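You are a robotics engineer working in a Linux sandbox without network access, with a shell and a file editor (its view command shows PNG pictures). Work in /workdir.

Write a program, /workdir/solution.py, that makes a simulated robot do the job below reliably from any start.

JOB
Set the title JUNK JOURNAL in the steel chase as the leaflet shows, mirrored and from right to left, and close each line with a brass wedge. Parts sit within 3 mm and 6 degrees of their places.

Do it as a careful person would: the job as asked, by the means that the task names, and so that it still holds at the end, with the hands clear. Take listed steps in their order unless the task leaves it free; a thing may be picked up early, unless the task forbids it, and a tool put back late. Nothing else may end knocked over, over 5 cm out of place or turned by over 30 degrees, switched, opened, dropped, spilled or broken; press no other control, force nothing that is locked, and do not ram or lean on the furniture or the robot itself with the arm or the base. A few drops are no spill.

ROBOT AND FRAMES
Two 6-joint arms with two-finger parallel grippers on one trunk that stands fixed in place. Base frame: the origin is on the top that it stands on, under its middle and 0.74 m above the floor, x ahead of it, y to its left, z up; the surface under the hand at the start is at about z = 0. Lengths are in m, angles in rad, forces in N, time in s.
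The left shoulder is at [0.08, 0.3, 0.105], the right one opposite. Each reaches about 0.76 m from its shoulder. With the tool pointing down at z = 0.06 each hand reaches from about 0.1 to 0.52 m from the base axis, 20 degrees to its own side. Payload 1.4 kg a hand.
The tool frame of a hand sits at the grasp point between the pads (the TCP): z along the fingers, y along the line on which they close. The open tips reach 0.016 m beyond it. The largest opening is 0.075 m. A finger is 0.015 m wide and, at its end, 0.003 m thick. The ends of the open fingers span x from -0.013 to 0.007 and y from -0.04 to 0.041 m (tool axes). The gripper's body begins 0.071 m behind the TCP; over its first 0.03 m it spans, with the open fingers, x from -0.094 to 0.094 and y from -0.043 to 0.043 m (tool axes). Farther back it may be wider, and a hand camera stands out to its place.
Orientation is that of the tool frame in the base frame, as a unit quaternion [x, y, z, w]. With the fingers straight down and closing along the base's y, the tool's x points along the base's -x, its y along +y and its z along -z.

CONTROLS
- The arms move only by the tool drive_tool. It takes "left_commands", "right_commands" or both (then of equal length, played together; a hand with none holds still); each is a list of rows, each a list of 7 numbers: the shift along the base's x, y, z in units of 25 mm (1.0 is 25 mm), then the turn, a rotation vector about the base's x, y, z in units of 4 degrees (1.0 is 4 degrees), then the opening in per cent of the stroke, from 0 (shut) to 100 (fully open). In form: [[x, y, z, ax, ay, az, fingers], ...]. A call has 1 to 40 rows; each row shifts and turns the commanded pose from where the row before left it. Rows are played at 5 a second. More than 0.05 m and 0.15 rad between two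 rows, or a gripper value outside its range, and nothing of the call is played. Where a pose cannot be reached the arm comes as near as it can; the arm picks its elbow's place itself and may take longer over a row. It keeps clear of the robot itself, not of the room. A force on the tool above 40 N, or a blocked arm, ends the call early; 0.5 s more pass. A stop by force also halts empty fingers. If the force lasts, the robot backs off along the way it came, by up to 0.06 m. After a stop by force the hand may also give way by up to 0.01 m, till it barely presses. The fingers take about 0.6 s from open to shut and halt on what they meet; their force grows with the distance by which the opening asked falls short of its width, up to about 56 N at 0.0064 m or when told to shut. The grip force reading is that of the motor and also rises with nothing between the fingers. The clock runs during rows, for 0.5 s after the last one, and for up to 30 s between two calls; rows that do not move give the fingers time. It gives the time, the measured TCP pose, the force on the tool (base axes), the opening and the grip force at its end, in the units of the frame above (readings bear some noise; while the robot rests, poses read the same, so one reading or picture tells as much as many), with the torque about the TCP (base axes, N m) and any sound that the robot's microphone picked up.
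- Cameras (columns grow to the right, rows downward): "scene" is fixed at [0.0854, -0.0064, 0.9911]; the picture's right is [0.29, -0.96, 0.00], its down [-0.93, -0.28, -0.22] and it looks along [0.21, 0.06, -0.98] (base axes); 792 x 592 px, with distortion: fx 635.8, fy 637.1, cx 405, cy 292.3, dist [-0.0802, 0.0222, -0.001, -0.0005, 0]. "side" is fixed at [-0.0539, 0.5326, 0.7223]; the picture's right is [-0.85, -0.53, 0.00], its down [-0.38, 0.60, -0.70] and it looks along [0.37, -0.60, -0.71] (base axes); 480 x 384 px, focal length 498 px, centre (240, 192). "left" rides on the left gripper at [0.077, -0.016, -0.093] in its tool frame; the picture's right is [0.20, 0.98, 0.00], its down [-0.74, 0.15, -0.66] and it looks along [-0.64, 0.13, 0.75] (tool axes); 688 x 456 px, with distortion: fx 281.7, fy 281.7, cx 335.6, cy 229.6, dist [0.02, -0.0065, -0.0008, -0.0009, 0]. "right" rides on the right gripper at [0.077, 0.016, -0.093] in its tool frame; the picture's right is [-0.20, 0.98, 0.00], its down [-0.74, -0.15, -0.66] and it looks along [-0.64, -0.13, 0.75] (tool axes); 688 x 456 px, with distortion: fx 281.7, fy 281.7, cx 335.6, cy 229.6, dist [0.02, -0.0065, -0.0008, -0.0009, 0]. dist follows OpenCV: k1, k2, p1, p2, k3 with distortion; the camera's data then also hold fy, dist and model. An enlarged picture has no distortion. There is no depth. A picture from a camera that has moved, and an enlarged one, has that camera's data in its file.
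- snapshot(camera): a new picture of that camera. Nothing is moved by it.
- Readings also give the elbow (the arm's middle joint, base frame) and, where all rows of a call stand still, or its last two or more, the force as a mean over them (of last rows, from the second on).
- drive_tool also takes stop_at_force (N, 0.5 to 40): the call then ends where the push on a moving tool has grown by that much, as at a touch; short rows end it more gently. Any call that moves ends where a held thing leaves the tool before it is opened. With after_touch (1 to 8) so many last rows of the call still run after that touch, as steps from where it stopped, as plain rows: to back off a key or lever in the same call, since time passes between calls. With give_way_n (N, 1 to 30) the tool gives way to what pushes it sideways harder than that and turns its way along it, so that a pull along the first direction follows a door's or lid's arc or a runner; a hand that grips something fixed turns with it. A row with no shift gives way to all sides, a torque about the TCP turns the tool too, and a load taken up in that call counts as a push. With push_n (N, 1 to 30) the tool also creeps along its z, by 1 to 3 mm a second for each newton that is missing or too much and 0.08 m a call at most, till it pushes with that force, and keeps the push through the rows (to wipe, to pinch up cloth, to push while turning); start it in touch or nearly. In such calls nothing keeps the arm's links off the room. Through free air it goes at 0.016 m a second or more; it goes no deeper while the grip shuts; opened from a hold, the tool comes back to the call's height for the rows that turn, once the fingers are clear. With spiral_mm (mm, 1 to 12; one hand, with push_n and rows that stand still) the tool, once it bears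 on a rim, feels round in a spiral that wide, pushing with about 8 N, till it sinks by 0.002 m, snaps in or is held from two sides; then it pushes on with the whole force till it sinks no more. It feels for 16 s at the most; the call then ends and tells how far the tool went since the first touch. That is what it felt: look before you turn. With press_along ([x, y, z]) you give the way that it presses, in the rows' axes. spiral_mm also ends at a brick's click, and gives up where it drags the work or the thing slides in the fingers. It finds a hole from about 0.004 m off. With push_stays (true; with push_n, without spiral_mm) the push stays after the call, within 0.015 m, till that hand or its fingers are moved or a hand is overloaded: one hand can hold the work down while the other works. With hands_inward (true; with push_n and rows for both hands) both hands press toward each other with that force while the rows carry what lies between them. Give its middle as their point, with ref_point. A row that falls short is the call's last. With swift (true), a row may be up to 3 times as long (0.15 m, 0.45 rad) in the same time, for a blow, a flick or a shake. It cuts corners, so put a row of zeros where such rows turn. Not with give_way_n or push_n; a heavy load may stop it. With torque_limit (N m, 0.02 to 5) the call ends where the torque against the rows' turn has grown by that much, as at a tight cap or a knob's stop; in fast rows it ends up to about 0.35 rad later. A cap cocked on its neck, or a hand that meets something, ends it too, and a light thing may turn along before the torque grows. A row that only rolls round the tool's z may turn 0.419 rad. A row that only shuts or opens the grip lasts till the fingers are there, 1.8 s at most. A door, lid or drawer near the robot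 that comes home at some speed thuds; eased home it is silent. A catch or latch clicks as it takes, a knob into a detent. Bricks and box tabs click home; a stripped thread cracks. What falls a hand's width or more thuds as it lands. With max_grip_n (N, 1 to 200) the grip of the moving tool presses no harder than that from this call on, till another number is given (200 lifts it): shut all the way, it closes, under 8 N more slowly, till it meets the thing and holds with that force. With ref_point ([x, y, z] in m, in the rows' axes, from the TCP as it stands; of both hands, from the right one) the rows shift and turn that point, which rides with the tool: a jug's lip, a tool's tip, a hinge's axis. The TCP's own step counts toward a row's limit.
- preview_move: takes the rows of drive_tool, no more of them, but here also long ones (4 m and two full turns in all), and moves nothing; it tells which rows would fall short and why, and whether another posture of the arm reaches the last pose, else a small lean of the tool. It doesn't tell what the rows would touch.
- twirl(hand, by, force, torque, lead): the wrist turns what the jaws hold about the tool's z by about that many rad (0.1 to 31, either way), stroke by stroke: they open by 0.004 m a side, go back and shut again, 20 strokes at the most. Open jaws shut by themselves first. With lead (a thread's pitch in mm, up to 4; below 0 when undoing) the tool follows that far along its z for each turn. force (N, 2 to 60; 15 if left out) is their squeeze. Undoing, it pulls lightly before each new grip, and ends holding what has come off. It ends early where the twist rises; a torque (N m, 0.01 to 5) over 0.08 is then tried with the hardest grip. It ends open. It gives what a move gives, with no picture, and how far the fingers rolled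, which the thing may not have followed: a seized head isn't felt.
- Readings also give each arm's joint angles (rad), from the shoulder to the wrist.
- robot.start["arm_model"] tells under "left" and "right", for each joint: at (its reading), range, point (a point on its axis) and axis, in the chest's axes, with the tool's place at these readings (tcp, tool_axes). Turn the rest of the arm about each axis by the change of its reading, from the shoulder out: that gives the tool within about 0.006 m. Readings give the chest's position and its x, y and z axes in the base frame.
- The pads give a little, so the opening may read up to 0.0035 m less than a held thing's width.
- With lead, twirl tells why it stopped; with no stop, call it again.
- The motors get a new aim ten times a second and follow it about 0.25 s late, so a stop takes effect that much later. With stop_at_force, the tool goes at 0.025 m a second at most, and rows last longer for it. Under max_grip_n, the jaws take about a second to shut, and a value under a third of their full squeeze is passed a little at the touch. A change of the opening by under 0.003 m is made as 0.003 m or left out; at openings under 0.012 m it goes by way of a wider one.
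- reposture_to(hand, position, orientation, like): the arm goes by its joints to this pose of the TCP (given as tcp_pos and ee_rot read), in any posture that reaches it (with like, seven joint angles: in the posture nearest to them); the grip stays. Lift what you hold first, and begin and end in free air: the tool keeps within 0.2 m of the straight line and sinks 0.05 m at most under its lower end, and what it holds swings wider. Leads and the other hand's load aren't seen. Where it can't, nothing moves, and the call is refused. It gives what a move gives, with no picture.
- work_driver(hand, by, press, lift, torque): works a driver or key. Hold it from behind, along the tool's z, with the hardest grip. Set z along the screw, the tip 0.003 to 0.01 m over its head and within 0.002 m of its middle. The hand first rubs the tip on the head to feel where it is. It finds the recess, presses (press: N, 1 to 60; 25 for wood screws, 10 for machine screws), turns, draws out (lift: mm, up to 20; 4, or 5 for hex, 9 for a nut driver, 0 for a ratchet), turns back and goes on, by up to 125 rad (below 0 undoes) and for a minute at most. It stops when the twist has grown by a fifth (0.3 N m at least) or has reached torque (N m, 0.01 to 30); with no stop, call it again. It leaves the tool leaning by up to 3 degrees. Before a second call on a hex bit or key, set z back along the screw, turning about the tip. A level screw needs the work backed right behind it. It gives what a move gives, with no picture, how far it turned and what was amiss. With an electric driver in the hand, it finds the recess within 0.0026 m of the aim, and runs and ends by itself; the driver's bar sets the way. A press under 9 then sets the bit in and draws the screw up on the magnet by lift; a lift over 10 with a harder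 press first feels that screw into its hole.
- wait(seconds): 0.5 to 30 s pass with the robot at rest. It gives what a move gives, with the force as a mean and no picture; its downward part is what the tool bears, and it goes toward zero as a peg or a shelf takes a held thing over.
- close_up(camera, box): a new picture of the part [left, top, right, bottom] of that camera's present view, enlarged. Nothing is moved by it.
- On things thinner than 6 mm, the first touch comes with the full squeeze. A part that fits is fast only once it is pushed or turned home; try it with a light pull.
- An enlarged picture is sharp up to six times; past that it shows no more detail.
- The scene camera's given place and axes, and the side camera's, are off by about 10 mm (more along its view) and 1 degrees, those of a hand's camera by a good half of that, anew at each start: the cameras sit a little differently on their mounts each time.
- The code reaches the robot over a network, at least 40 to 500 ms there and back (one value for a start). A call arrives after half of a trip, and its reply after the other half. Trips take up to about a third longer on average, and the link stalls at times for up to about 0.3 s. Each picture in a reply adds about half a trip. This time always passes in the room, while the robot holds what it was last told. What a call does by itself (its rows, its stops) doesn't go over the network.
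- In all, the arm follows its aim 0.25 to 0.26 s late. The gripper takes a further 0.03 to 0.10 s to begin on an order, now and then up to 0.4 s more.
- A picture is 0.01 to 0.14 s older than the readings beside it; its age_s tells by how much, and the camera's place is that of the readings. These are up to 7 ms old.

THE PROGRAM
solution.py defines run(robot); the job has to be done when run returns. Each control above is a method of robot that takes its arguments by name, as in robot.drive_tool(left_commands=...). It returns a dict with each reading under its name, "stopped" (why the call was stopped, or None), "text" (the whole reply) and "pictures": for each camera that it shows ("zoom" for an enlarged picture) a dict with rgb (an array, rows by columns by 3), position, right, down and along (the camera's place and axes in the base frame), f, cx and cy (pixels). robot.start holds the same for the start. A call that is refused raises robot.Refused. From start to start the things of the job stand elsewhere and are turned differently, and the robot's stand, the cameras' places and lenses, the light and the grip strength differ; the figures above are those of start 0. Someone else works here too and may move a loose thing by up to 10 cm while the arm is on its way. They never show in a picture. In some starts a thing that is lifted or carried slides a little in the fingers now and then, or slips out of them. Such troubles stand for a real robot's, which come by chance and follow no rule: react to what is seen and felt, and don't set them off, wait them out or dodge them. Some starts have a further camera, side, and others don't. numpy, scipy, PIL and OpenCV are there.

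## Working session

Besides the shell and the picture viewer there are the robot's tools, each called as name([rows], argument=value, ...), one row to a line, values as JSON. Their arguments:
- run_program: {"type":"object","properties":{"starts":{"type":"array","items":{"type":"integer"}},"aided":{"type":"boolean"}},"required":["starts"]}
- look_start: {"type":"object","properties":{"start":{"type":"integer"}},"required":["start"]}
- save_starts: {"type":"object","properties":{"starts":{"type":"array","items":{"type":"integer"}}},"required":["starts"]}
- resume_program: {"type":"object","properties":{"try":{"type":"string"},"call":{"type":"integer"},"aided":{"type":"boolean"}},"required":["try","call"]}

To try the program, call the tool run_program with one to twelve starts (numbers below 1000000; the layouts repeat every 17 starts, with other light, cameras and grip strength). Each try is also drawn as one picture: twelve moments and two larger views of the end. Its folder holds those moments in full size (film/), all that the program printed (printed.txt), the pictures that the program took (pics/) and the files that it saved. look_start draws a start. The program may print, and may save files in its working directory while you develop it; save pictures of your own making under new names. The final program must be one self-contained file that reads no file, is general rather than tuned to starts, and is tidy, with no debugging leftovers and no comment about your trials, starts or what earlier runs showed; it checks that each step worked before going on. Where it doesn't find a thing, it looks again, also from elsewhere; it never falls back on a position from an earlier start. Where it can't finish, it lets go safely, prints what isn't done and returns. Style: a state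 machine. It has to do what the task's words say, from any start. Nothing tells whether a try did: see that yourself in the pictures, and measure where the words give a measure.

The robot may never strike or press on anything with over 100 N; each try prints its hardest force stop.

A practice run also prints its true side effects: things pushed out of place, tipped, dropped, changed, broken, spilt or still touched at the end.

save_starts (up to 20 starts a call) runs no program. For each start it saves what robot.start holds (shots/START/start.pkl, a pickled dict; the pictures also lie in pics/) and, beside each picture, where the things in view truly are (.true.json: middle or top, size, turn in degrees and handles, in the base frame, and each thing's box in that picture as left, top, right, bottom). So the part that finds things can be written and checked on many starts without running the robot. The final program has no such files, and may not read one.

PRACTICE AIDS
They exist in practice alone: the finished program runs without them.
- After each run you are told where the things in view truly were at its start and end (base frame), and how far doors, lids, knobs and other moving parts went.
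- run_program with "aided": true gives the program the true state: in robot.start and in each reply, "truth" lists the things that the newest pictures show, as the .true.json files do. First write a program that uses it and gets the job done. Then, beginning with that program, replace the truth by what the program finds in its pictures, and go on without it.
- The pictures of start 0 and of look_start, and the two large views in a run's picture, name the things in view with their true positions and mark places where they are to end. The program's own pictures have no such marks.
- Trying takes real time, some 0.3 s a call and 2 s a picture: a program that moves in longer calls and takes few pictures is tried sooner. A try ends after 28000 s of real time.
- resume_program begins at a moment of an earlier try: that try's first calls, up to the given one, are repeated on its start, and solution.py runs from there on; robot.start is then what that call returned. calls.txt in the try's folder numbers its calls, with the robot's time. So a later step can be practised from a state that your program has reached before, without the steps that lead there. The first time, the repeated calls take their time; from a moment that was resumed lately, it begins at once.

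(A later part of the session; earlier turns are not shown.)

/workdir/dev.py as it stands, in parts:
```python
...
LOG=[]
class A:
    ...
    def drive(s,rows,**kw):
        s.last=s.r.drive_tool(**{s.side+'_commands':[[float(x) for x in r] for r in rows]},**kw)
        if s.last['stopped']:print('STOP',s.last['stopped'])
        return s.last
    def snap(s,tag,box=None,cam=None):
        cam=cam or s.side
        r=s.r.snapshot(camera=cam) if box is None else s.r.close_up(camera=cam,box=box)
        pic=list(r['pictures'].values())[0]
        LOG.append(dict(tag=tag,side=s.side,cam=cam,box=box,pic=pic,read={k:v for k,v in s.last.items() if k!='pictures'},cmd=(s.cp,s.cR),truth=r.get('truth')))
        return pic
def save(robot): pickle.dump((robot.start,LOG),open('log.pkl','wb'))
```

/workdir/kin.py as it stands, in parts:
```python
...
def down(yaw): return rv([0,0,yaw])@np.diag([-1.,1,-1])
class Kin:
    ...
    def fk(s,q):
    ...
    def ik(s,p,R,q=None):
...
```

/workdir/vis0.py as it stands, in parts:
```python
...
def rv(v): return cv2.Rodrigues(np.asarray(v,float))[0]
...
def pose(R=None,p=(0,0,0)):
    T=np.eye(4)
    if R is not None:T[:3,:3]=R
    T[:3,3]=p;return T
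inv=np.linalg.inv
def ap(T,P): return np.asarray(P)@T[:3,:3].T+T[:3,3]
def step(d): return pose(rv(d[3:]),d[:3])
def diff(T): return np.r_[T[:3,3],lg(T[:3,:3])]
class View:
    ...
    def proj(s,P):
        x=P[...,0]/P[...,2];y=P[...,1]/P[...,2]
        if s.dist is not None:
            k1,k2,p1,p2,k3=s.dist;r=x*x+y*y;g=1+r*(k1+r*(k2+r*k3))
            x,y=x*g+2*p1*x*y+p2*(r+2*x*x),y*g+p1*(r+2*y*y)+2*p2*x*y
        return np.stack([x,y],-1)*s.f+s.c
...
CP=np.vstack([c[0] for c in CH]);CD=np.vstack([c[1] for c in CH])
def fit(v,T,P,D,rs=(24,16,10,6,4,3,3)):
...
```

View /workdir/pics/a.png

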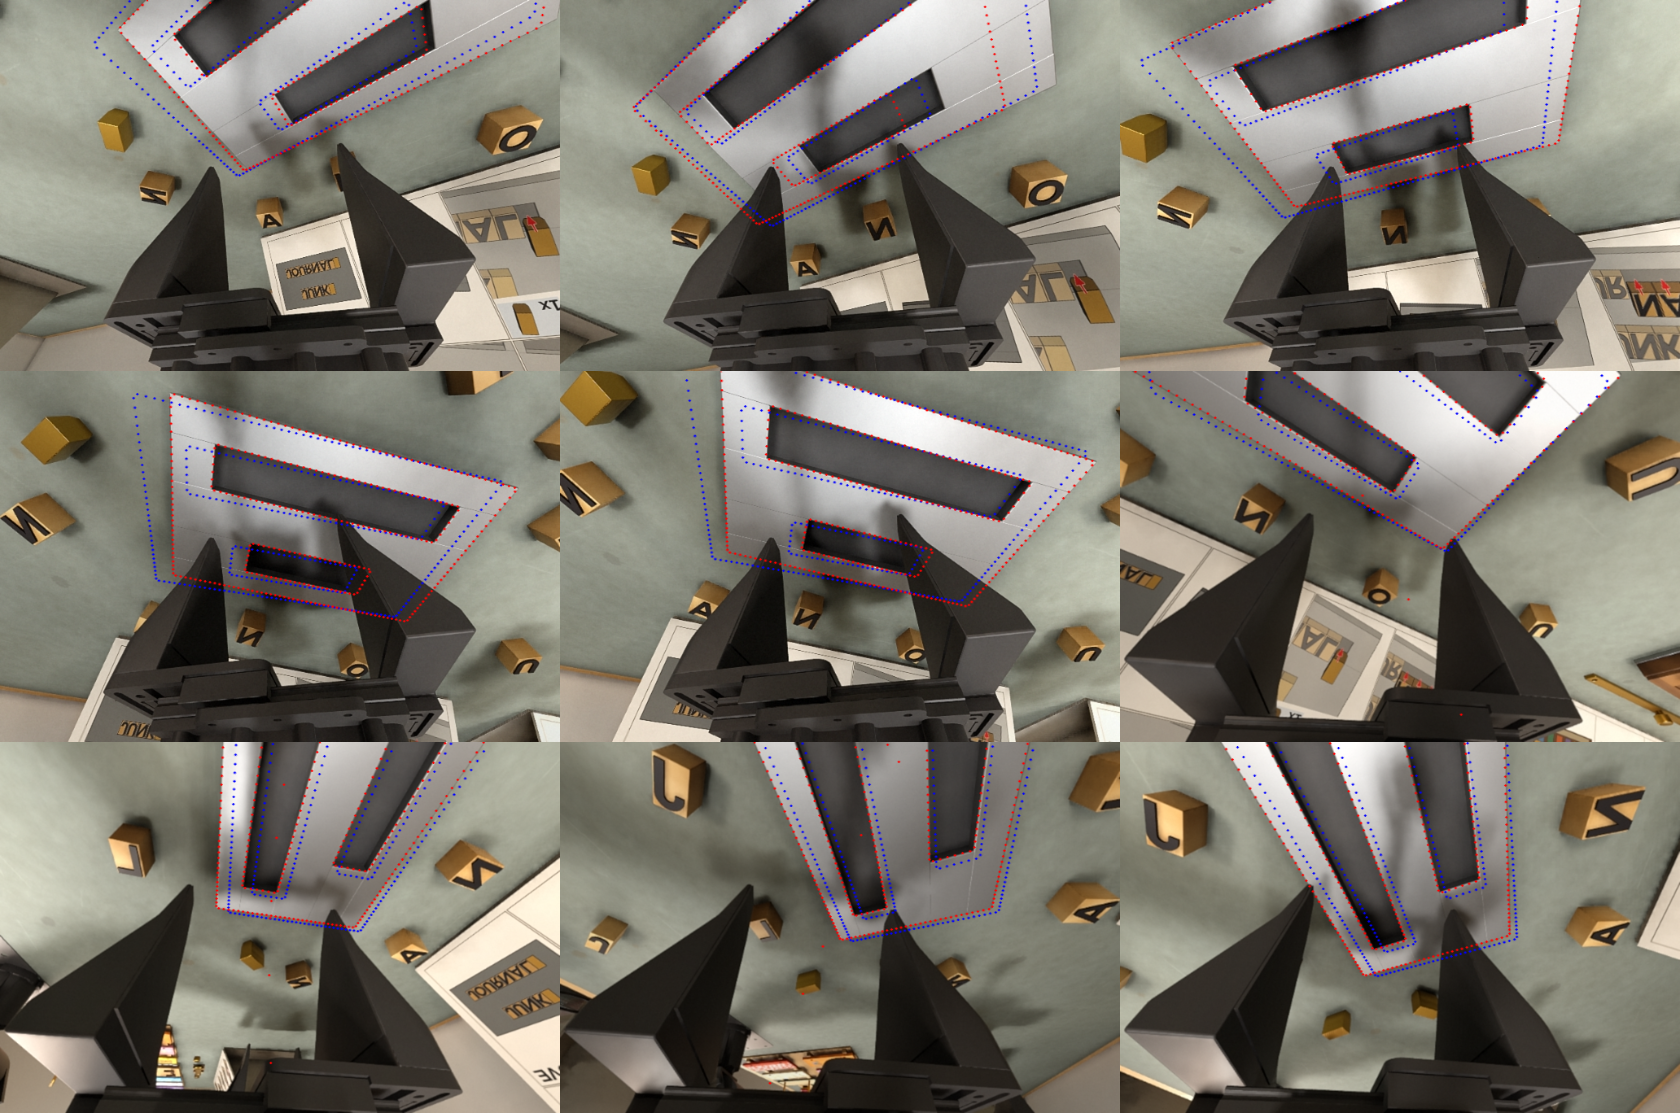

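```bash
cd /workdir
cat >> dev.py <<'E'
def lg(R): return Rot.from_matrix(R).as_rotvec()
class J(A):
    def __init__(s,robot,side):
        A.__init__(s,robot,side); s.qc=s.q()
    def q(s):
        q0=np.array(s.last[s.side+'_joint angles'])[[0,1,3,4,5,6]]
        return q0
    def path(s,Q,grip=None,hold=0,**kw):
        if grip is not None:s.grip=grip
        rows=[];p,R,_=s.kin.fk(s.qc)
        for q in Q:
            p2,R2,_=s.kin.fk(q); rows.append(list((p2-p)/.025)+list(np.degrees(lg(R2@R.T))/4)+[s.grip]);p,R=p2,R2
        rows+=[[0]*6+[s.grip]]*hold
        for i in range(0,len(rows),40):
            s.drive(rows[i:i+40],**kw)
            if 'out of reach' in s.last['text']: print('REACH',s.last['text'][-400:])
        s.qc=np.array(Q[-1]);s.cp,s.cR=p,R
    def to(s,q,**kw):
        d=q-s.qc;p,R,_=s.kin.fk(s.qc);p2,R2,_=s.kin.fk(q)
        n=int(max(np.abs(d).max()/.09,np.linalg.norm(p2-p)/.02,np.linalg.norm(lg(R2@R.T))/.11))+1
        s.path([s.qc+d*(k+1)/n for k in range(n)],**kw)
    def rec(s,tag): LOG.append(dict(tag=tag,side=s.side,qc=s.qc.copy(),read={k:v for k,v in s.last.items() if k not in('pictures','truth')}))
E
cat > solution.py <<'E'
import sys; sys.path.insert(0,'/workdir')
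from dev import *
def run(robot):
    rng=np.random.default_rng(0)
    a=J(robot,'right')
    q0=a.kin.ik(np.array([.33,-.1,.08]),down(1.2))
    a.to(q0);a.rec('go')
    for sg,n in ((1,10),(-1,20),(1,20),(-1,10)):
        for k in range(n):
            a.path([a.qc+sg*.0025]);a.rec('tri')
    for k in range(24):
        a.to(q0+rng.normal(size=6)*.02);a.rec('rand')
        a.path([a.qc],hold=4);a.rec('wait')
    for k in range(24):
        q=q0+rng.normal(size=6)*.02
        a.path([q+sg*amp for amp,sg in zip(np.repeat([.016,.013,.011,.009,.007,.005,.003,0],2),np.repeat([1,-1]*4,2))]);a.rec('dith')
    save(robot)
E
cat > t2.py <<'E'
import pickle,sys,numpy as np,kin
np.set_printoptions(precision=1,suppress=True,linewidth=170)
st,L=pickle.load(open(sys.argv[1]+'/log.pkl','rb'))
K=kin.Kin(st['arm_model']['right'],np.array(st['chest position']))
out={}
for l in L:
    q=np.array(l['read']['right_joint angles'])[[0,1,3,4,5,6]]
    out.setdefault(l['tag'],[]).append(np.r_[(l['qc']-q)*1e3,(K.fk(l['qc'])[0]-l['read']['right_tcp_pos'])*1e3,l['read']['right_force']])
print(np.array(out['tri'])[::2])
print(np.c_[np.array(out['rand'])[:14,:6],np.array(out['wait'])[:14,:6]])
print(np.array(out['dith'])[:10]);print(np.std(out['dith'],0),np.mean(out['dith'],0))
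E
```

```text
(no output)
```

run_program(starts=[22])

```text
start 22: the program crashed; ended at 118 s after 113 calls; force stops 0; side effects: none; picture: runs/008_start22/film.png
truly, at the start (base frame, m): type chase middle [0.368, -0.001, 0.008], turned -88.0 degrees; letter j block middle [0.104, -0.047, 0.012], turned 118.0 degrees; letter u block middle [0.316, 0.158, 0.012], turned -113.0 degrees; letter n block middle [0.484, -0.028, 0.012], turned -96.0 degrees; letter k block middle [0.276, 0.217, 0.012], turned -41.0 degrees; brass wedge middle [0.252, -0.173, 0.011], turned 99.0 degrees; letter j block middle [0.256, 0.036, 0.012], turned -44.0 degrees; letter o block middle [0.502, 0.092, 0.012], turned -102.0 degrees; letter u block middle [0.443, 0.242, 0.012], turned -61.0 degrees; letter r block middle [0.268, 0.115, 0.012], turned 71.0 degrees; letter n block middle [0.412, -0.201, 0.012], turned -48.0 degrees; letter a block middle [0.502, -0.122, 0.012], turned 73.0 degrees; letter l block middle [0.251, -0.072, 0.012], turned 0.0 degrees; brass wedge middle [0.35, -0.174, 0.011], turned 45.0 degrees; purple ticket pack middle [0.257, 0.395, 0.007], turned -87.0 degrees; green ticket pack middle [0.257, 0.469, 0.007], turned -94.0 degrees
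truly, at the end (base frame, m): type chase middle [0.368, -0.001, 0.008], turned -88.0 degrees; letter j block middle [0.104, -0.047, 0.012], turned 118.0 degrees; letter u block middle [0.316, 0.158, 0.012], turned -113.0 degrees; letter n block middle [0.484, -0.028, 0.012], turned -96.0 degrees; letter k block middle [0.276, 0.217, 0.012], turned -41.0 degrees; brass wedge middle [0.252, -0.173, 0.011], turned 99.0 degrees; letter j block middle [0.256, 0.036, 0.012], turned -44.0 degrees; letter o block middle [0.502, 0.092, 0.012], turned -102.0 degrees; letter u block middle [0.443, 0.242, 0.012], turned -61.0 degrees; letter r block middle [0.268, 0.115, 0.012], turned 71.0 degrees; letter n block middle [0.412, -0.201, 0.012], turned -48.0 degrees; letter a block middle [0.502, -0.122, 0.012], turned 73.0 degrees; letter l block middle [0.251, -0.072, 0.012], turned 0.0 degrees; brass wedge middle [0.35, -0.174, 0.011], turned 45.0 degrees; purple ticket pack middle [0.257, 0.395, 0.007], turned -87.0 degrees; green ticket pack middle [0.257, 0.469, 0.007], turned -94.0 degrees
Traceback (most recent call last):
  File "solution.py", line 16, in run
    a.path([q+sg*amp for amp,sg in zip(np.repeat([.016,.013,.011,.009,.007,.005,.003,0],2),np.repeat([1,-1]*4,2))]);a.rec('dith')
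    ~~~~~~^^^^^^^^^^^^^^^^^^^^^^^^^^^^^^^^^^^^^^^^^^^^^^^^^^^^^^^^^^^^^^^^^^^^^^^^^^^^^^^^^^^^^^^^^^^^^^^^^^^^^^^^^
  File "/workdir/dev.py", line 45, in path
    s.drive(rows[i:i+40],**kw)
    ~~~~~~~^^^^^^^^^^^^^^^^^^^
  File "/workdir/dev.py", line 21, in drive
    s.last=s.r.drive_tool(**{s.side+'_commands':[[float(x) for x in r] for r in rows]},**kw)
           ~~~~~~~~~~~~~~^^^^^^^^^^^^^^^^^^^^^^^^^^^^^^^^^^^^^^^^^^^^^^^^^^^^^^^^^^^^^^^^^^^
Refused: row 1 steps farther than a row can; nothing moved
```

```bash
cd /workdir; python3 t2.py $(ls -d runs/* | tail -1)
```

```text
Traceback (most recent call last):
  File "/workdir/t2.py", line 3, in <module>
    st,L=pickle.load(open(sys.argv[1]+'/log.pkl','rb'))
                     ~~~~^^^^^^^^^^^^^^^^^^^^^^^^^^^^^
FileNotFoundError: [Errno 2] No such file or directory: 'runs/008_start22/log.pkl'
```

```bash
cd /workdir; python3 - <<'E'
s=open('solution.py').read()
s=s.replace("q=q0+rng.normal(size=6)*.02\n","q=q0+rng.normal(size=6)*.02; a.to(q)\n")
open('solution.py','w').write(s)
E
```

```text
(no output)
```

run_program(starts=[22], aided=true)

```text
start 22: the program ran to its end; ended at 218 s after 157 calls; force stops 0; side effects: none; picture: runs/009_start22/film.png
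truly, at the start (base frame, m): type chase middle [0.368, -0.001, 0.008], turned -88.0 degrees; letter j block middle [0.104, -0.047, 0.012], turned 118.0 degrees; letter u block middle [0.316, 0.158, 0.012], turned -113.0 degrees; letter n block middle [0.484, -0.028, 0.012], turned -96.0 degrees; letter k block middle [0.276, 0.217, 0.012], turned -41.0 degrees; brass wedge middle [0.252, -0.173, 0.011], turned 99.0 degrees; letter j block middle [0.256, 0.036, 0.012], turned -44.0 degrees; letter o block middle [0.502, 0.092, 0.012], turned -102.0 degrees; letter u block middle [0.443, 0.242, 0.012], turned -61.0 degrees; letter r block middle [0.268, 0.115, 0.012], turned 71.0 degrees; letter n block middle [0.412, -0.201, 0.012], turned -48.0 degrees; letter a block middle [0.502, -0.122, 0.012], turned 73.0 degrees; letter l block middle [0.251, -0.072, 0.012], turned 0.0 degrees; brass wedge middle [0.35, -0.174, 0.011], turned 45.0 degrees; purple ticket pack middle [0.257, 0.395, 0.007], turned -87.0 degrees; green ticket pack middle [0.257, 0.469, 0.007], turned -94.0 degrees
truly, at the end (base frame, m): type chase middle [0.368, -0.001, 0.008], turned -88.0 degrees; letter j block middle [0.104, -0.047, 0.012], turned 118.0 degrees; letter u block middle [0.316, 0.158, 0.012], turned -113.0 degrees; letter n block middle [0.484, -0.028, 0.012], turned -96.0 degrees; letter k block middle [0.276, 0.217, 0.012], turned -41.0 degrees; brass wedge middle [0.252, -0.173, 0.011], turned 99.0 degrees; letter j block middle [0.256, 0.036, 0.012], turned -44.0 degrees; letter o block middle [0.502, 0.092, 0.012], turned -102.0 degrees; letter u block middle [0.443, 0.242, 0.012], turned -61.0 degrees; letter r block middle [0.268, 0.115, 0.012], turned 71.0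 degrees; letter n block middle [0.412, -0.201, 0.012], turned -48.0 degrees; letter a block middle [0.502, -0.122, 0.012], turned 73.0 degrees; letter l block middle [0.251, -0.072, 0.012], turned 0.0 degrees; brass wedge middle [0.35, -0.174, 0.011], turned 45.0 degrees; purple ticket pack middle [0.257, 0.395, 0.007], turned -87.0 degrees; green ticket pack middle [0.257, 0.469, 0.007], turned -94.0 degrees
```

```bash
cd /workdir; python3 t2.py $(ls -d runs/* | tail -1)
```

```text
[[  7.1  -7.8   4.4  -0.4   9.2  -3.9  -0.9   0.8   1.8  -0.6   0.3   0.2]
 [  7.1  -2.8   5.4   2.6  11.2   1.1  -2.2  -0.3   0.1   0.9   0.    0.3]
 [  5.1   2.2   0.4   5.6   7.2   2.1  -1.9  -0.    0.    1.    0.6   0.4]
 [  5.1   7.2   1.4   5.6   7.2   0.1  -1.5  -0.9  -1.5   0.7  -0.2   1.1]
 [  5.1  10.2   4.4   5.6   5.2   2.1  -2.8  -1.2  -3.5  -0.3  -0.5   0.4]
 [  5.1   7.2   3.4  -0.4   5.2   2.1  -1.1   0.   -2.4  -0.3  -1.4  -0.5]
 [  1.1   2.2  -1.6  -1.4  -1.8  -2.9   0.2   1.1  -0.1   0.2   0.   -0.5]
 [ -1.9  -2.8  -6.6   0.6  -6.8  -7.9   1.3   1.6   2.1  -0.5  -0.4  -0.3]
 [ -4.9  -5.8 -10.6   0.6  -6.8  -3.9   2.    1.6   4.2   0.6   1.1  -0.3]
 [ -4.9 -10.8  -6.6  -4.4  -6.8  -3.9   2.4   1.4   4.3   0.8   1.   -0.3]
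 [ -7.9 -10.8  -9.6  -4.4 -11.8  -6.9   3.7   2.2   5.2   0.3   0.4  -0.7]
 [ -5.9 -10.8 -11.6  -3.4  -7.8  -6.9   3.4   2.1   5.7  -0.4   0.7   0.2]
 [ -1.9 -10.8 -10.6  -0.4  -5.8  -4.9   2.7   2.5   6.2   1.4   0.3  -0.8]
 [ -5.9 -13.8  -8.6  -3.4 -10.8  -7.9   2.9   2.1   6.1   0.3  -0.3  -0.2]
 [ -1.9 -11.8 -10.6  -3.4  -6.8  -7.9   2.6   2.7   6.4   0.6   0.2  -0.5]
 [ -1.9  -7.8  -8.6   0.6  -6.8  -0.9   1.4   2.    4.6   0.2   0.5  -1. ]
 [  0.1  -2.8  -3.6   1.6  -3.8   4.1   0.1   1.1   1.9   0.3   0.8  -0.6]
 [  3.1   2.2   1.4   3.6   1.2   5.1  -1.7   0.1  -0.4   1.4   0.1   0. ]
 [  6.1   7.2   2.4   2.6   6.2   9.1  -2.3  -0.1  -2.2   1.4   0.4   1.3]
 [  6.1  10.2   6.4  -0.4   6.2   7.1  -2.2  -0.   -4.2  -0.3   0.1  -0.4]
 [  6.1  11.2   4.4   2.6   6.2   6.1  -2.3  -0.4  -4.1   0.5  -0.8   0.9]
 [  5.1  13.2   0.4   7.6   5.2   8.1  -2.4  -0.2  -3.5   0.8  -0.3   0.1]
 [  3.1  16.2   1.4   5.6   5.2   8.1  -2.4  -0.7  -4.7   0.7  -0.2   0.3]
 [  5.1  16.2  -1.6   7.6   5.2   6.1  -2.1  -0.4  -4.    0.7   0.6   1.4]
 [  6.1  16.2  -0.6   5.6   6.2   7.1  -2.    0.1  -3.9   0.   -0.6   0.9]
 [  5.1  10.2  -2.6   1.6   3.2   5.1  -1.    0.6  -2.4  -0.1  -0.9   0. ]
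 [  1.1   5.2  -7.6   0.6  -1.8   0.1   0.5   2.1  -0.4  -0.2   0.2  -0.1]
 [ -1.9   0.2 -12.6   0.6  -6.8  -4.9   2.    2.1   2.   -0.7   0.6  -0.2]
 [ -4.9  -4.8 -11.6  -4.4  -8.8  -7.9   3.3   2.7   3.   -1.3  -0.1  -0.8]
 [ -2.9  -7.8 -11.6  -2.4  -6.8  -7.9   3.    2.4   4.6   0.1   0.7  -0.2]]
[[ -2.9 -12.9   7.7  -0.8  -7.   -3.1  -2.9 -12.9   7.7  -0.8  -7.   -3.1]
 [  6.6   8.7 -16.2  -4.2 -10.7  -3.6   4.6   8.7 -16.2  -4.2 -10.7  -3.6]
 [ -4.9  -9.6  -8.    1.4  -7.1  -2.7  -2.9  -9.6  -8.    1.4  -7.1  -2.7]
 [  7.8  14.6   6.3   6.4  -6.6   3.7   7.8  14.6   4.3   6.4  -6.6   3.7]
 [  3.6  -4.4  -6.   -1.4  -4.4   0.    3.6  -3.4  -6.   -1.4  -4.4   0. ]
 [ -4.6  -5.4   1.7   8.9   4.    2.7  -4.6  -5.4  -0.3   8.9   4.    2.7]
 [ -1.5  -3.8   8.5   6.   -9.4   2.9  -1.5  -3.8   3.5   6.   -9.4   2.9]
 [  7.5  12.4  -5.8  -6.2  11.9   6.8   5.5  12.4  -5.8  -2.2   9.9   6.8]
 [  4.6  11.1  -4.   -7.1  -5.3  -2.2   4.6  11.1  -4.   -7.1  -5.3  -2.2]
 [ -1.2  -4.3  -3.5   9.   -4.9  -0.6  -0.2  -4.3  -3.5   9.   -4.9  -0.6]
 [  8.8  -8.6   4.7  -0.8   8.3   5.5   8.8  -7.6   1.7   0.2   8.3   5.5]
 [  7.2  13.2 -12.5  -6.    4.8   3.3   7.2  13.2 -12.5  -6.    2.8   3.3]
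 [  0.6 -10.6  -0.7   8.7  -6.5   7.3  -1.4 -10.6  -0.7   8.7  -6.5   7.3]
 [ -6.5  17.8 -17.4   8.4  -2.8  -4.2  -4.5  17.8 -17.4   8.4  -2.8  -4.2]]
[[ 1.  -3.4 -2.2  2.9 -0.3  1.2 -0.6  0.7  2.   1.   0.8  1.2]
 [-1.2  0.4 -7.1  1.9 -2.5 -3.1  1.   1.1  1.7 -0.1  0.   0.5]
 [ 0.6 -3.4 -2.8  1.1 -2.  -2.3  0.3  0.8  1.7 -0.1 -0.9 -0.4]
 [ 1.  -3.  -7.8  1.1 -0.5  3.9  1.   1.7  2.7 -0.4 -0.5  0.8]
 [ 1.5 -0.9 -6.8  3.  -0.9 -1.   0.6  1.2  1.4  0.2  0.3 -0.3]
 [-2.2  0.7 -8.6  4.7 -2.   0.8  0.5  0.6  1.8  0.8  0.  -1.2]
 [ 0.5  1.9 -6.9  0.1 -2.  -1.   1.1  1.6  0.5 -0.2  0.2 -0.4]
 [-1.   1.5 -9.1  4.6 -0.1 -1.5  0.9  1.1  1.4 -1.2  0.3 -0.7]
 [-1.7 -2.3 -7.8  2.9 -2.9 -1.1  0.5  1.2  2.3 -1.3  0.2 -0.4]
 [ 1.1  1.5 -8.4  6.8 -0.4 -2.8  0.1  0.9  1.7  1.5  1.7  0.8]]
[1.3 2.3 2.7 2.  1.  2.4 0.6 0.4 0.7 0.7 0.6 0.6] [-0.1  0.8 -8.1  2.5 -1.2 -0.4  0.9  1.3  1.6  0.1  0.2 -0.1]
```

```bash
cd /workdir
cat > solution.py <<'E'
import sys; sys.path.insert(0,'/workdir')
from dev import *
import vis0
def box(v,p,half,T=None):
    u=v.proj(vis0.ap(np.linalg.inv(v.T),p)); h,w=v.rgb.shape[:2]
    x=np.clip(u[0]-half,0,w-2*half); hy=half*h/w; y=np.clip(u[1]-hy,0,h-2*hy)
    return [int(x),int(y),int(x+2*half),int(y+2*hy)]
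def run(robot):
    rng=np.random.default_rng(1)
    T=robot.start['truth']
    c=np.array([t for t in T if 'chase' in t['name']][0]['centre'])
    arms={s:J(robot,s) for s in ('right','left')}
    for s,a in arms.items():
        q=a.qc.copy();q[0]=-.5;a.to(q)
    v=vis0.View(a.snap('scene',cam='scene'))
    a.snap('scene_chase',box(v,c,125),cam='scene')
    for t in T:
        if 'letter' in t['name'] or 'wedge' in t['name']:
            a.snap(t,box(v,t['centre'],66),cam='scene')
    for s,a in arms.items():
        park=a.qc.copy();n=0
        q=park.copy();q[0]=.3;a.to(q)
        while n<30:
            y=rng.uniform(-1.4,2.6)*(1 if s=='right' else -1)
            p=c+rv([0,0,y])@np.array([rng.uniform(-.02,.06),rng.uniform(-.04,.04),0]);p[2]=rng.uniform(.075,.13)
            R=down(y)@rv([rng.normal()*.05,rng.uniform(-.15,.4),0])
            q0=a.kin.at.copy();q0[0]=.7;q0[5]=.7-abs(y)*np.sign(y)*(1 if s=='right' else -1)
            q=a.kin.ik(p,R,q0)
            if q is None or np.any(q<a.kin.range[:,0]+.05) or np.any(q>a.kin.range[:,1]-.05):continue
            if min(a.kin.fk(a.qc+(q-a.qc)*u)[0][2] for u in np.linspace(0,1,9))<.068:continue
            a.to(q,hold=2);n+=1
            v=vis0.View(a.snap('chase'))
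            if n%2==0:
                near=[t for t in T if ('letter' in t['name'] or 'wedge' in t['name'])]
                rng.shuffle(near)
                for t in near:
                    P=vis0.ap(np.linalg.inv(v.T),t['centre']);u=v.proj(P)
                    if P[2]>.08 and np.linalg.norm(P)<.24 and 50<u[0]<640 and 40<u[1]<190:
                        a.snap(t,box(v,t['centre'],85));break
        q=park.copy();q[0]=a.qc[0];a.to(q);a.to(park)
    save(robot)
E
```

```text
(no output)
```

run_program(starts=[22,42], aided=true)

```text
start 22: the program ran to its end; ended at 295 s after 165 calls; force stops 0; side effects: none; picture: runs/010_start22/film.png
truly, at the start (base frame, m): type chase middle [0.368, -0.001, 0.008], turned -88.0 degrees; letter j block middle [0.104, -0.047, 0.012], turned 118.0 degrees; letter u block middle [0.316, 0.158, 0.012], turned -113.0 degrees; letter n block middle [0.484, -0.028, 0.012], turned -96.0 degrees; letter k block middle [0.276, 0.217, 0.012], turned -41.0 degrees; brass wedge middle [0.252, -0.173, 0.011], turned 99.0 degrees; letter j block middle [0.256, 0.036, 0.012], turned -44.0 degrees; letter o block middle [0.502, 0.092, 0.012], turned -102.0 degrees; letter u block middle [0.443, 0.242, 0.012], turned -61.0 degrees; letter r block middle [0.268, 0.115, 0.012], turned 71.0 degrees; letter n block middle [0.412, -0.201, 0.012], turned -48.0 degrees; letter a block middle [0.502, -0.122, 0.012], turned 73.0 degrees; letter l block middle [0.251, -0.072, 0.012], turned 0.0 degrees; brass wedge middle [0.35, -0.174, 0.011], turned 45.0 degrees; purple ticket pack middle [0.257, 0.395, 0.007], turned -87.0 degrees; green ticket pack middle [0.257, 0.469, 0.007], turned -94.0 degrees
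truly, at the end (base frame, m): type chase middle [0.368, -0.001, 0.008], turned -88.0 degrees; letter j block middle [0.104, -0.047, 0.012], turned 118.0 degrees; letter u block middle [0.316, 0.158, 0.012], turned -113.0 degrees; letter n block middle [0.484, -0.028, 0.012], turned -96.0 degrees; letter k block middle [0.276, 0.217, 0.012], turned -41.0 degrees; brass wedge middle [0.252, -0.173, 0.011], turned 99.0 degrees; letter j block middle [0.256, 0.036, 0.012], turned -44.0 degrees; letter o block middle [0.502, 0.092, 0.012], turned -102.0 degrees; letter u block middle [0.443, 0.242, 0.012], turned -61.0 degrees; letter r block middle [0.268, 0.115, 0.012], turned 71.0 degrees; letter n block middle [0.412, -0.201, 0.012], turned -48.0 degrees; letter a block middle [0.502, -0.122, 0.012], turned 73.0 degrees; letter l block middle [0.251, -0.072, 0.012], turned 0.0 degrees; brass wedge middle [0.35, -0.174, 0.011], turned 45.0 degrees; green ticket pack middle [0.257, 0.469, 0.007], turned -94.0 degrees; ticket rack middle [0.377, 0.58, 0.023], turned -90.0 degrees

start 42: the program ran to its end; ended at 339 s after 157 calls; force stops 0; side effects: none; picture: runs/010_start42/film.png
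truly, at the start (base frame, m): type chase middle [0.332, -0.027, 0.008], turned -89.0 degrees; letter j block middle [0.342, -0.201, 0.012], turned 11.0 degrees; letter u block middle [0.394, 0.233, 0.012], turned 81.0 degrees; letter n block middle [0.408, -0.198, 0.012], turned -74.0 degrees; letter k block middle [0.194, 0.147, 0.012], turned -113.0 degrees; brass wedge middle [0.098, -0.022, 0.011], turned -179.0 degrees; letter j block middle [0.429, 0.018, 0.012], turned -18.0 degrees; letter o block middle [0.427, -0.266, 0.012], turned -15.0 degrees; letter u block middle [0.229, -0.113, 0.012], turned -17.0 degrees; letter r block middle [0.433, 0.116, 0.012], turned -10.0 degrees; letter n block middle [0.302, 0.133, 0.012], turned -36.0 degrees; letter a block middle [0.159, -0.122, 0.012], turned 102.0 degrees; letter l block middle [0.194, 0.09, 0.012], turned 5.0 degrees; brass wedge middle [0.227, -0.2, 0.011], turned -166.0 degrees; purple ticket pack middle [0.207, 0.395, 0.007], turned -87.0 degrees; keeper bar middle [0.43, 0.58, 0.011], turned -88.0 degrees
truly, at the end (base frame, m): type chase middle [0.332, -0.027, 0.008], turned -89.0 degrees; letter j block middle [0.342, -0.201, 0.012], turned 11.0 degrees; letter u block middle [0.394, 0.233, 0.012], turned 81.0 degrees; letter n block middle [0.408, -0.198, 0.012], turned -74.0 degrees; letter k block middle [0.194, 0.147, 0.012], turned -113.0 degrees; brass wedge middle [0.098, -0.022, 0.011], turned -179.0 degrees; letter j block middle [0.429, 0.018, 0.012], turned -18.0 degrees; letter o block middle [0.427, -0.266, 0.012], turned -15.0 degrees; letter u block middle [0.229, -0.113, 0.012], turned -17.0 degrees; letter r block middle [0.433, 0.116, 0.012], turned -10.0 degrees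; letter n block middle [0.302, 0.133, 0.012], turned -36.0 degrees; letter a block middle [0.159, -0.122, 0.012], turned 102.0 degrees; letter l block middle [0.194, 0.09, 0.012], turned 5.0 degrees; brass wedge middle [0.227, -0.2, 0.011], turned -166.0 degrees; ticket rack middle [0.327, 0.58, 0.023], turned -90.0 degrees; keeper bar middle [0.43, 0.58, 0.011], turned -88.0 degrees
```

```bash
cd /workdir; cat > t3.py <<'E'
from vis0 import *
import pickle,kin,sys
from scipy.optimize import least_squares
np.set_printoptions(precision=2,suppress=True,linewidth=170)
def multi(v,T0):
    best=None
    for dx in (0,-.012,.012):
        for dy in (0,-.012,.012):
            r=fit(v,T0@pose(None,(dx,dy,0)),CP,CD)
            if best is None or r[1]>best[1]:best=r
    return best
out={}
for run in ('010_start22','010_start42'):
    st,L=pickle.load(open(f'runs/{run}/log.pkl','rb'))
    t=[t for t in st['truth'] if 'chase' in t['name']][0]
    C=pose(rv([0,0,np.radians(t['yaw'])]),(*t['centre'][:2],0))
    for l in L:
        if l['tag']!='chase':continue
        sd=l['side'];v=View(l['pic'])
        T,fr,rms=multi(v,inv(v.T)@C)
        q=np.array(l['read'][sd+'_joint angles'])[[0,1,3,4,5,6]]
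        out.setdefault((run,sd),[]).append((q,l['cmd'],v.T,T,fr,rms,C,st['arm_model'][sd],st['chest position']))
pickle.dump(out,open('cal.pkl','wb'))
for k,o in out.items(): print(k,np.array([x[4] for x in o]))
E
python3 t3.py
python3 -c "
import pickle,cv2,numpy as np
I=[]
for run in ('010_start22','010_start42'):
  st,L=pickle.load(open(f'runs/{run}/log.pkl','rb'))
  I+=[cv2.resize(l['pic']['rgb'][:,:,::-1],(320,212),interpolation=cv2.INTER_AREA) for l in L if isinstance(l['tag'],dict) and l['cam']!='scene'][:18]
cv2.imwrite('pics/a.png',np.vstack([np.hstack(I[k:k+6]) for k in range(0,len(I)-5,6)]))
"
```

```text
('010_start22', 'right') [0.75 0.63 0.58 0.56 0.57 0.61 0.48 0.59 0.48 0.55 0.53 0.42 0.58 0.67 0.69 0.49 0.6  0.63 0.56 0.61 0.53 0.57 0.49 0.6  0.7  0.65 0.37 0.53 0.63 0.56]
('010_start22', 'left') [0.8  0.82 0.74 0.9  0.8  0.74 0.88 0.83 0.78 0.78 0.81 0.86 0.72 0.71 0.73 0.78 0.71 0.73 0.79 0.75 0.73 0.78 0.65 0.7  0.75 0.75 0.86 0.65 0.86 0.84]
('010_start42', 'right') [0.58 0.67 0.67 0.44 0.53 0.5  0.46 0.67 0.69 0.51 0.56 0.54 0.47 0.57 0.52 0.54 0.63 0.45 0.37 0.56 0.62 0.63 0.57 0.56 0.5  0.46 0.53 0.53 0.66 0.76]
('010_start42', 'left') [0.81 0.61 0.67 0.84 0.53 0.76 0.66 0.82 0.8  0.71 0.55 0.86 0.82 0.59 0.8  0.59 0.8  0.75 0.74 0.75 0.76 0.82 0.72 0.76 0.77 0.82 0.74 0.7  0.59 0.76]
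```

View /workdir/pics/a.png

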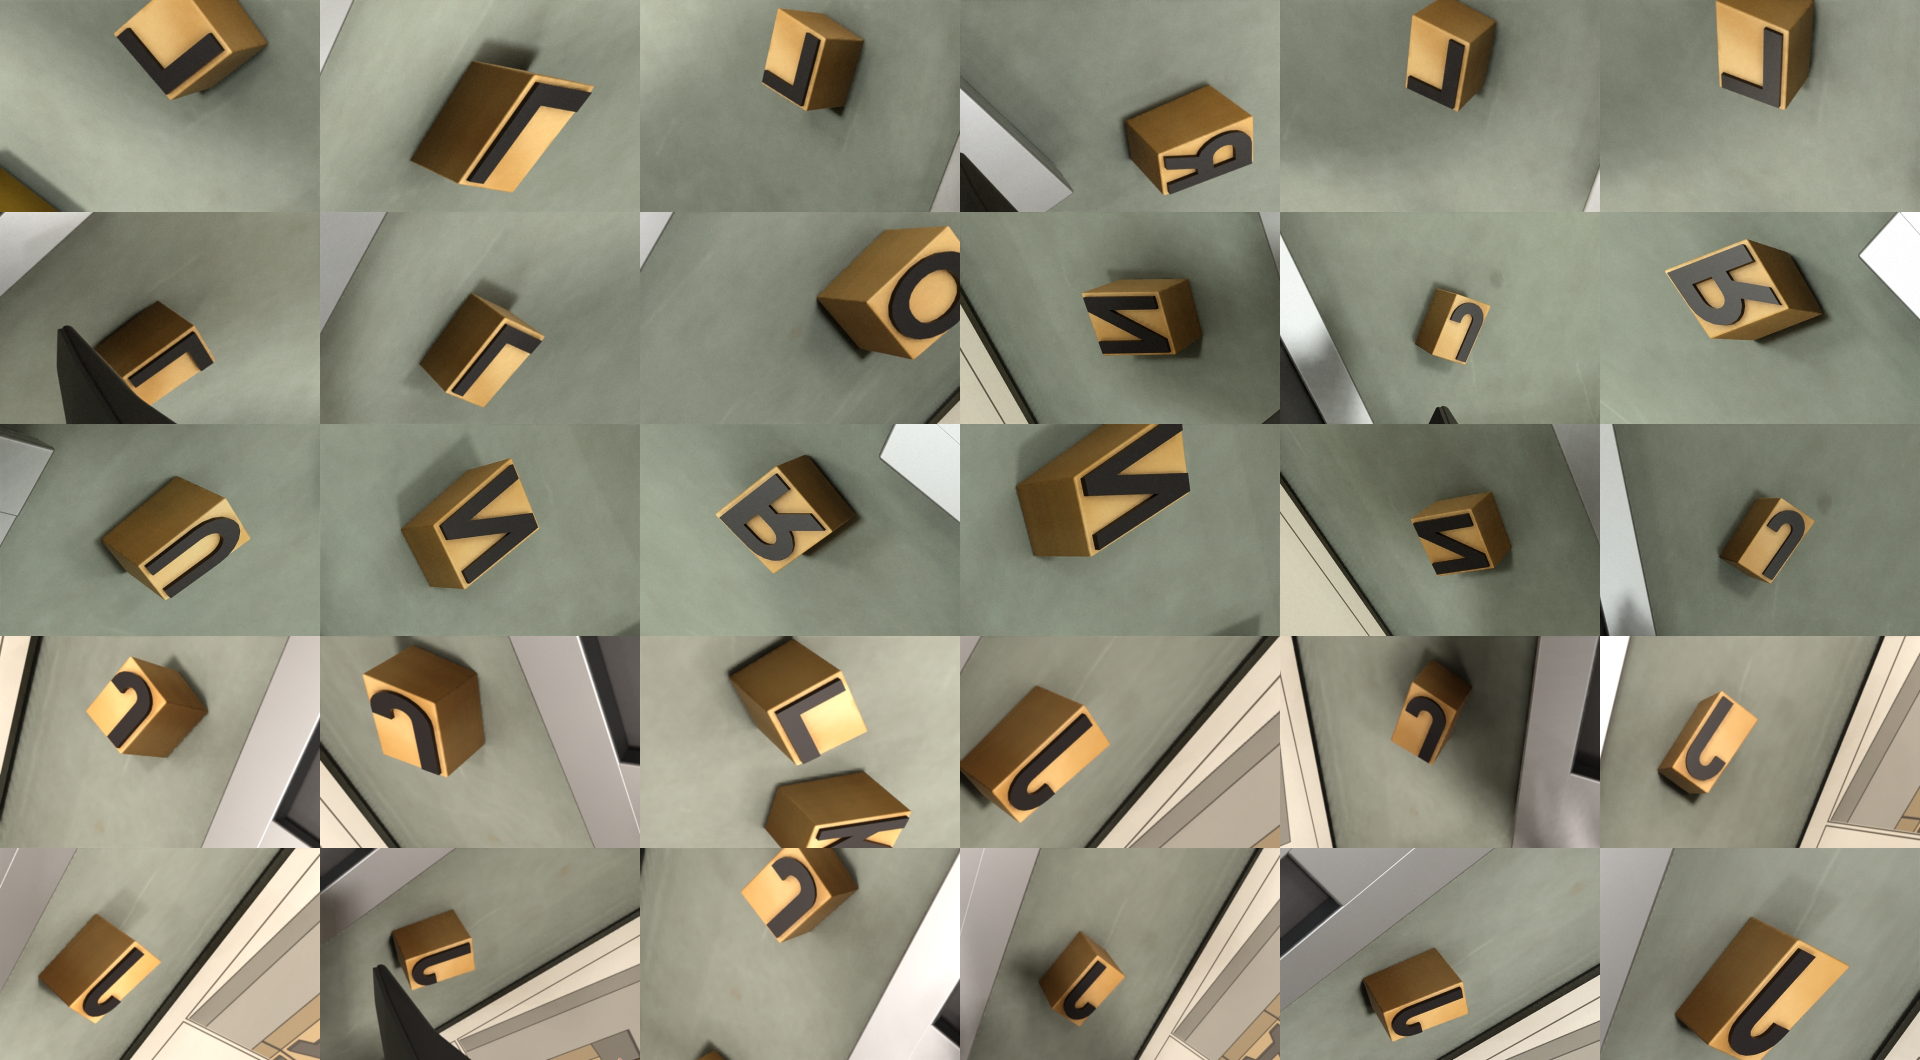

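```bash
cd /workdir; cat > t4.py <<'E'
from vis0 import *
import pickle,kin,sys
from scipy.optimize import least_squares
np.set_printoptions(precision=2,suppress=True,linewidth=170)
out=pickle.load(open('cal.pkl','rb'))
for (run,sd),o in out.items():
    K=kin.Kin(o[0][7],np.array(o[0][8]));C=o[0][6]
    def FK(q): p,R,_=K.fk(q);return pose(R,p)
    Ms=[inv(FK(x[0]))@x[2] for x in o]
    M0=pose(Rot.from_matrix([m[:3,:3] for m in Ms]).mean().as_matrix(),np.mean([m[:3,3] for m in Ms],0))
    print(run,sd,'M0',M0[:3,3]*1e3,np.degrees(lg(M0[:3,:3])))
    Q=np.array([K.ik((x[2]@inv(M0))[:3,3],(x[2]@inv(M0))[:3,:3],x[0]) for x in o])
    S=np.sign(np.diff(np.vstack([Q[:1],Q]),axis=0))
    def tau(q):
        p,R,J=K.fk(q); g=np.array([0,0,-1.]); c=-R[:,2]*.11-R[:,0]*.04
        return J[:3].T@g+J[3:].T@np.cross(c,g)
    TA=np.array([tau(q) for q in Q])
    for mode in (0,1,2,3):
        def res(x,raw=False):
            r=[]
            for q,s,t,y in zip(Q,S,TA,o):
                dq=x[:6]+(mode&1)*x[15:21]*t+(mode>>1)*x[21:27]*s
                Tt=FK(q+dq); Tm=C@step([x[12],x[13],0,0,0,x[14]])@inv(y[3])@inv(M0@step(x[6:12]))
                r.append(np.r_[(Tm[:3,3]-Tt[:3,3])*1e3,np.degrees(lg(Tm[:3,:3]@Tt[:3,:3].T))])
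            r=np.array(r)
            return r if raw else np.r_[(r/[.7,.7,.7,.25,.25,.25]).ravel(),x/np.r_[[.04]*6,[.004]*3,[.007]*3,.0005,.0005,.005,[.2]*6,[.01]*6]]
        f=least_squares(res,np.zeros(27),loss='soft_l1',x_scale=.01)
        r=res(f.x,True);x=f.x*1e3
        print(' mode',mode,'rms',1.48*np.median(np.abs(r),0),'dq',x[:6].round(0),'mount',x[6:12].round(1), 'comp',x[15:21].round(0) if mode&1 else '','back',x[21:].round(1) if mode>1 else '')
E
python3 t4.py
```

```text
010_start22 right M0 [ 77.31  16.07 -92.69] [-29.48 -36.25  96.86]
 mode 0 rms [1.3  1.16 1.5  0.2  0.3  0.34] dq [  2.   7.  10.  40.  17. -21.] mount [-3.9  1.   6.6 -3.   0.2  0.8] comp  back 
 mode 1 rms [1.31 0.95 1.5  0.23 0.27 0.34] dq [  2.   7.   5.  39.  17. -20.] mount [-3.9  1.2  6.4 -3.3  0.2  0.8] comp [  0.  -2.  27. 112. -37.   7.] back 
 mode 2 rms [0.88 0.67 1.56 0.19 0.31 0.11] dq [  1.  11.   6.  40.  17. -20.] mount [-3.8  1.9  6.4 -3.   0.4  0.9] comp  back [-3.3 -0.6 -0.6 -0.5 -0.6 -0.9]
 mode 3 rms [0.9  0.63 1.7  0.24 0.29 0.12] dq [  0.  15.  -0.  39.  17. -20.] mount [-3.9  2.   6.3 -3.5  0.3  0.8] comp [  0.  -9.  24.  79. -64.   2.] back [-3.3 -0.5 -0.5 -0.2 -0.9 -0.9]
010_start22 left M0 [ 77.4  -16.11 -92.94] [-34.35 -27.97  74.72]
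 mode 0 rms [1.17 0.9  2.16 0.17 0.32 0.28] dq [  7.  -7.  15. -36.  14.  11.] mount [-3.5  2.  -7.4 -0.6  7.9  8. ] comp  back 
 mode 1 rms [0.92 0.92 1.55 0.2  0.3  0.28] dq [ 12. -55.  62. -41.  14.  14.] mount [-3.5  2.1 -7.1 -1.1  7.7  8. ] comp [   0.   97. -129.  144.   26.  -11.] back 
 mode 2 rms [0.41 0.55 2.08 0.16 0.3  0.09] dq [  6.  -3.  15. -39.  14.  13.] mount [-3.6  3.  -8.2 -0.4  7.7  7.9] comp  back [-2.8 -0.2  0.1 -0.4 -1.  -1. ]
 mode 3 rms [0.48 0.49 1.69 0.18 0.33 0.09] dq [ 10. -50.  52. -43.  14.  15.] mount [-3.6  3.1 -8.2 -0.8  7.5  8. ] comp [  -0.   98. -105.  132.   29.   -0.] back [-2.7 -0.9  0.4 -0.1 -0.7 -1. ]
010_start42 right M0 [ 77.53  15.88 -92.73] [-29.52 -36.27  96.87]
 mode 0 rms [1.16 1.62 2.03 0.36 0.59 0.33] dq [ 10.   3.   5. -68.  13.  58.] mount [ 3.6  2.7 -5.9  2.4  4.4  4. ] comp  back 
 mode 1 rms [1.13 1.9  2.1  0.29 0.49 0.35] dq [ 16. -48.  63. -70.  13.  61.] mount [ 3.5  2.5 -5.2  1.6  4.8  4.4] comp [  -0.  106. -182.   73.   32.    7.] back 
 mode 2 rms [1.05 0.97 1.9  0.33 0.54 0.15] dq [  9.   3.  -1. -62.  12.  52.] mount [ 4.2  1.6 -4.7  2.   4.5  3.8] comp  back [-2.  -0.3 -0.6 -1.1 -0.9 -0.8]
 mode 3 rms [0.97 1.17 2.01 0.34 0.45 0.16] dq [ 13. -44.  54. -63.  12.  54.] mount [ 3.9  1.6 -4.2  0.8  4.9  4.1] comp [  -0.  104. -187.   31.  -22.    7.] back [-2.  -0.6 -0.7 -1.5 -0.9 -0.8]
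010_start42 left M0 [ 77.48 -16.18 -92.89] [-34.37 -28.01  74.74]
 mode 0 rms [1.07 1.18 0.67 0.3  0.31 0.27] dq [-24.   5.   7.  25. -26.  13.] mount [ 2.   4.3 -3.1  3.1 -4.  -5.9] comp  back 
 mode 1 rms [0.99 0.96 0.59 0.19 0.38 0.27] dq [-24. -18.  -3.  34. -26.  12.] mount [ 1.7  2.8 -0.9  4.2 -3.5 -4.9] comp [  0.  51.  15. 279. 170.   6.] back 
 mode 2 rms [0.62 0.9  0.62 0.24 0.31 0.06] dq [-23.   7.   0.  29. -26.  18.] mount [ 2.2  4.4 -2.2  4.2 -4.  -6.6] comp  back [-2.7  0.4  0.4 -1.  -0.8 -0.9]
 mode 3 rms [0.56 0.78 0.54 0.15 0.35 0.07] dq [-23. -25.  -3.  37. -26.  17.] mount [ 1.9  3.  -0.4  5.7 -3.4 -5.3] comp [ -0.  76. -12. 269. 224.   5.] back [-2.6 -0.3  1.4 -0.4 -0.5 -0.8]
```

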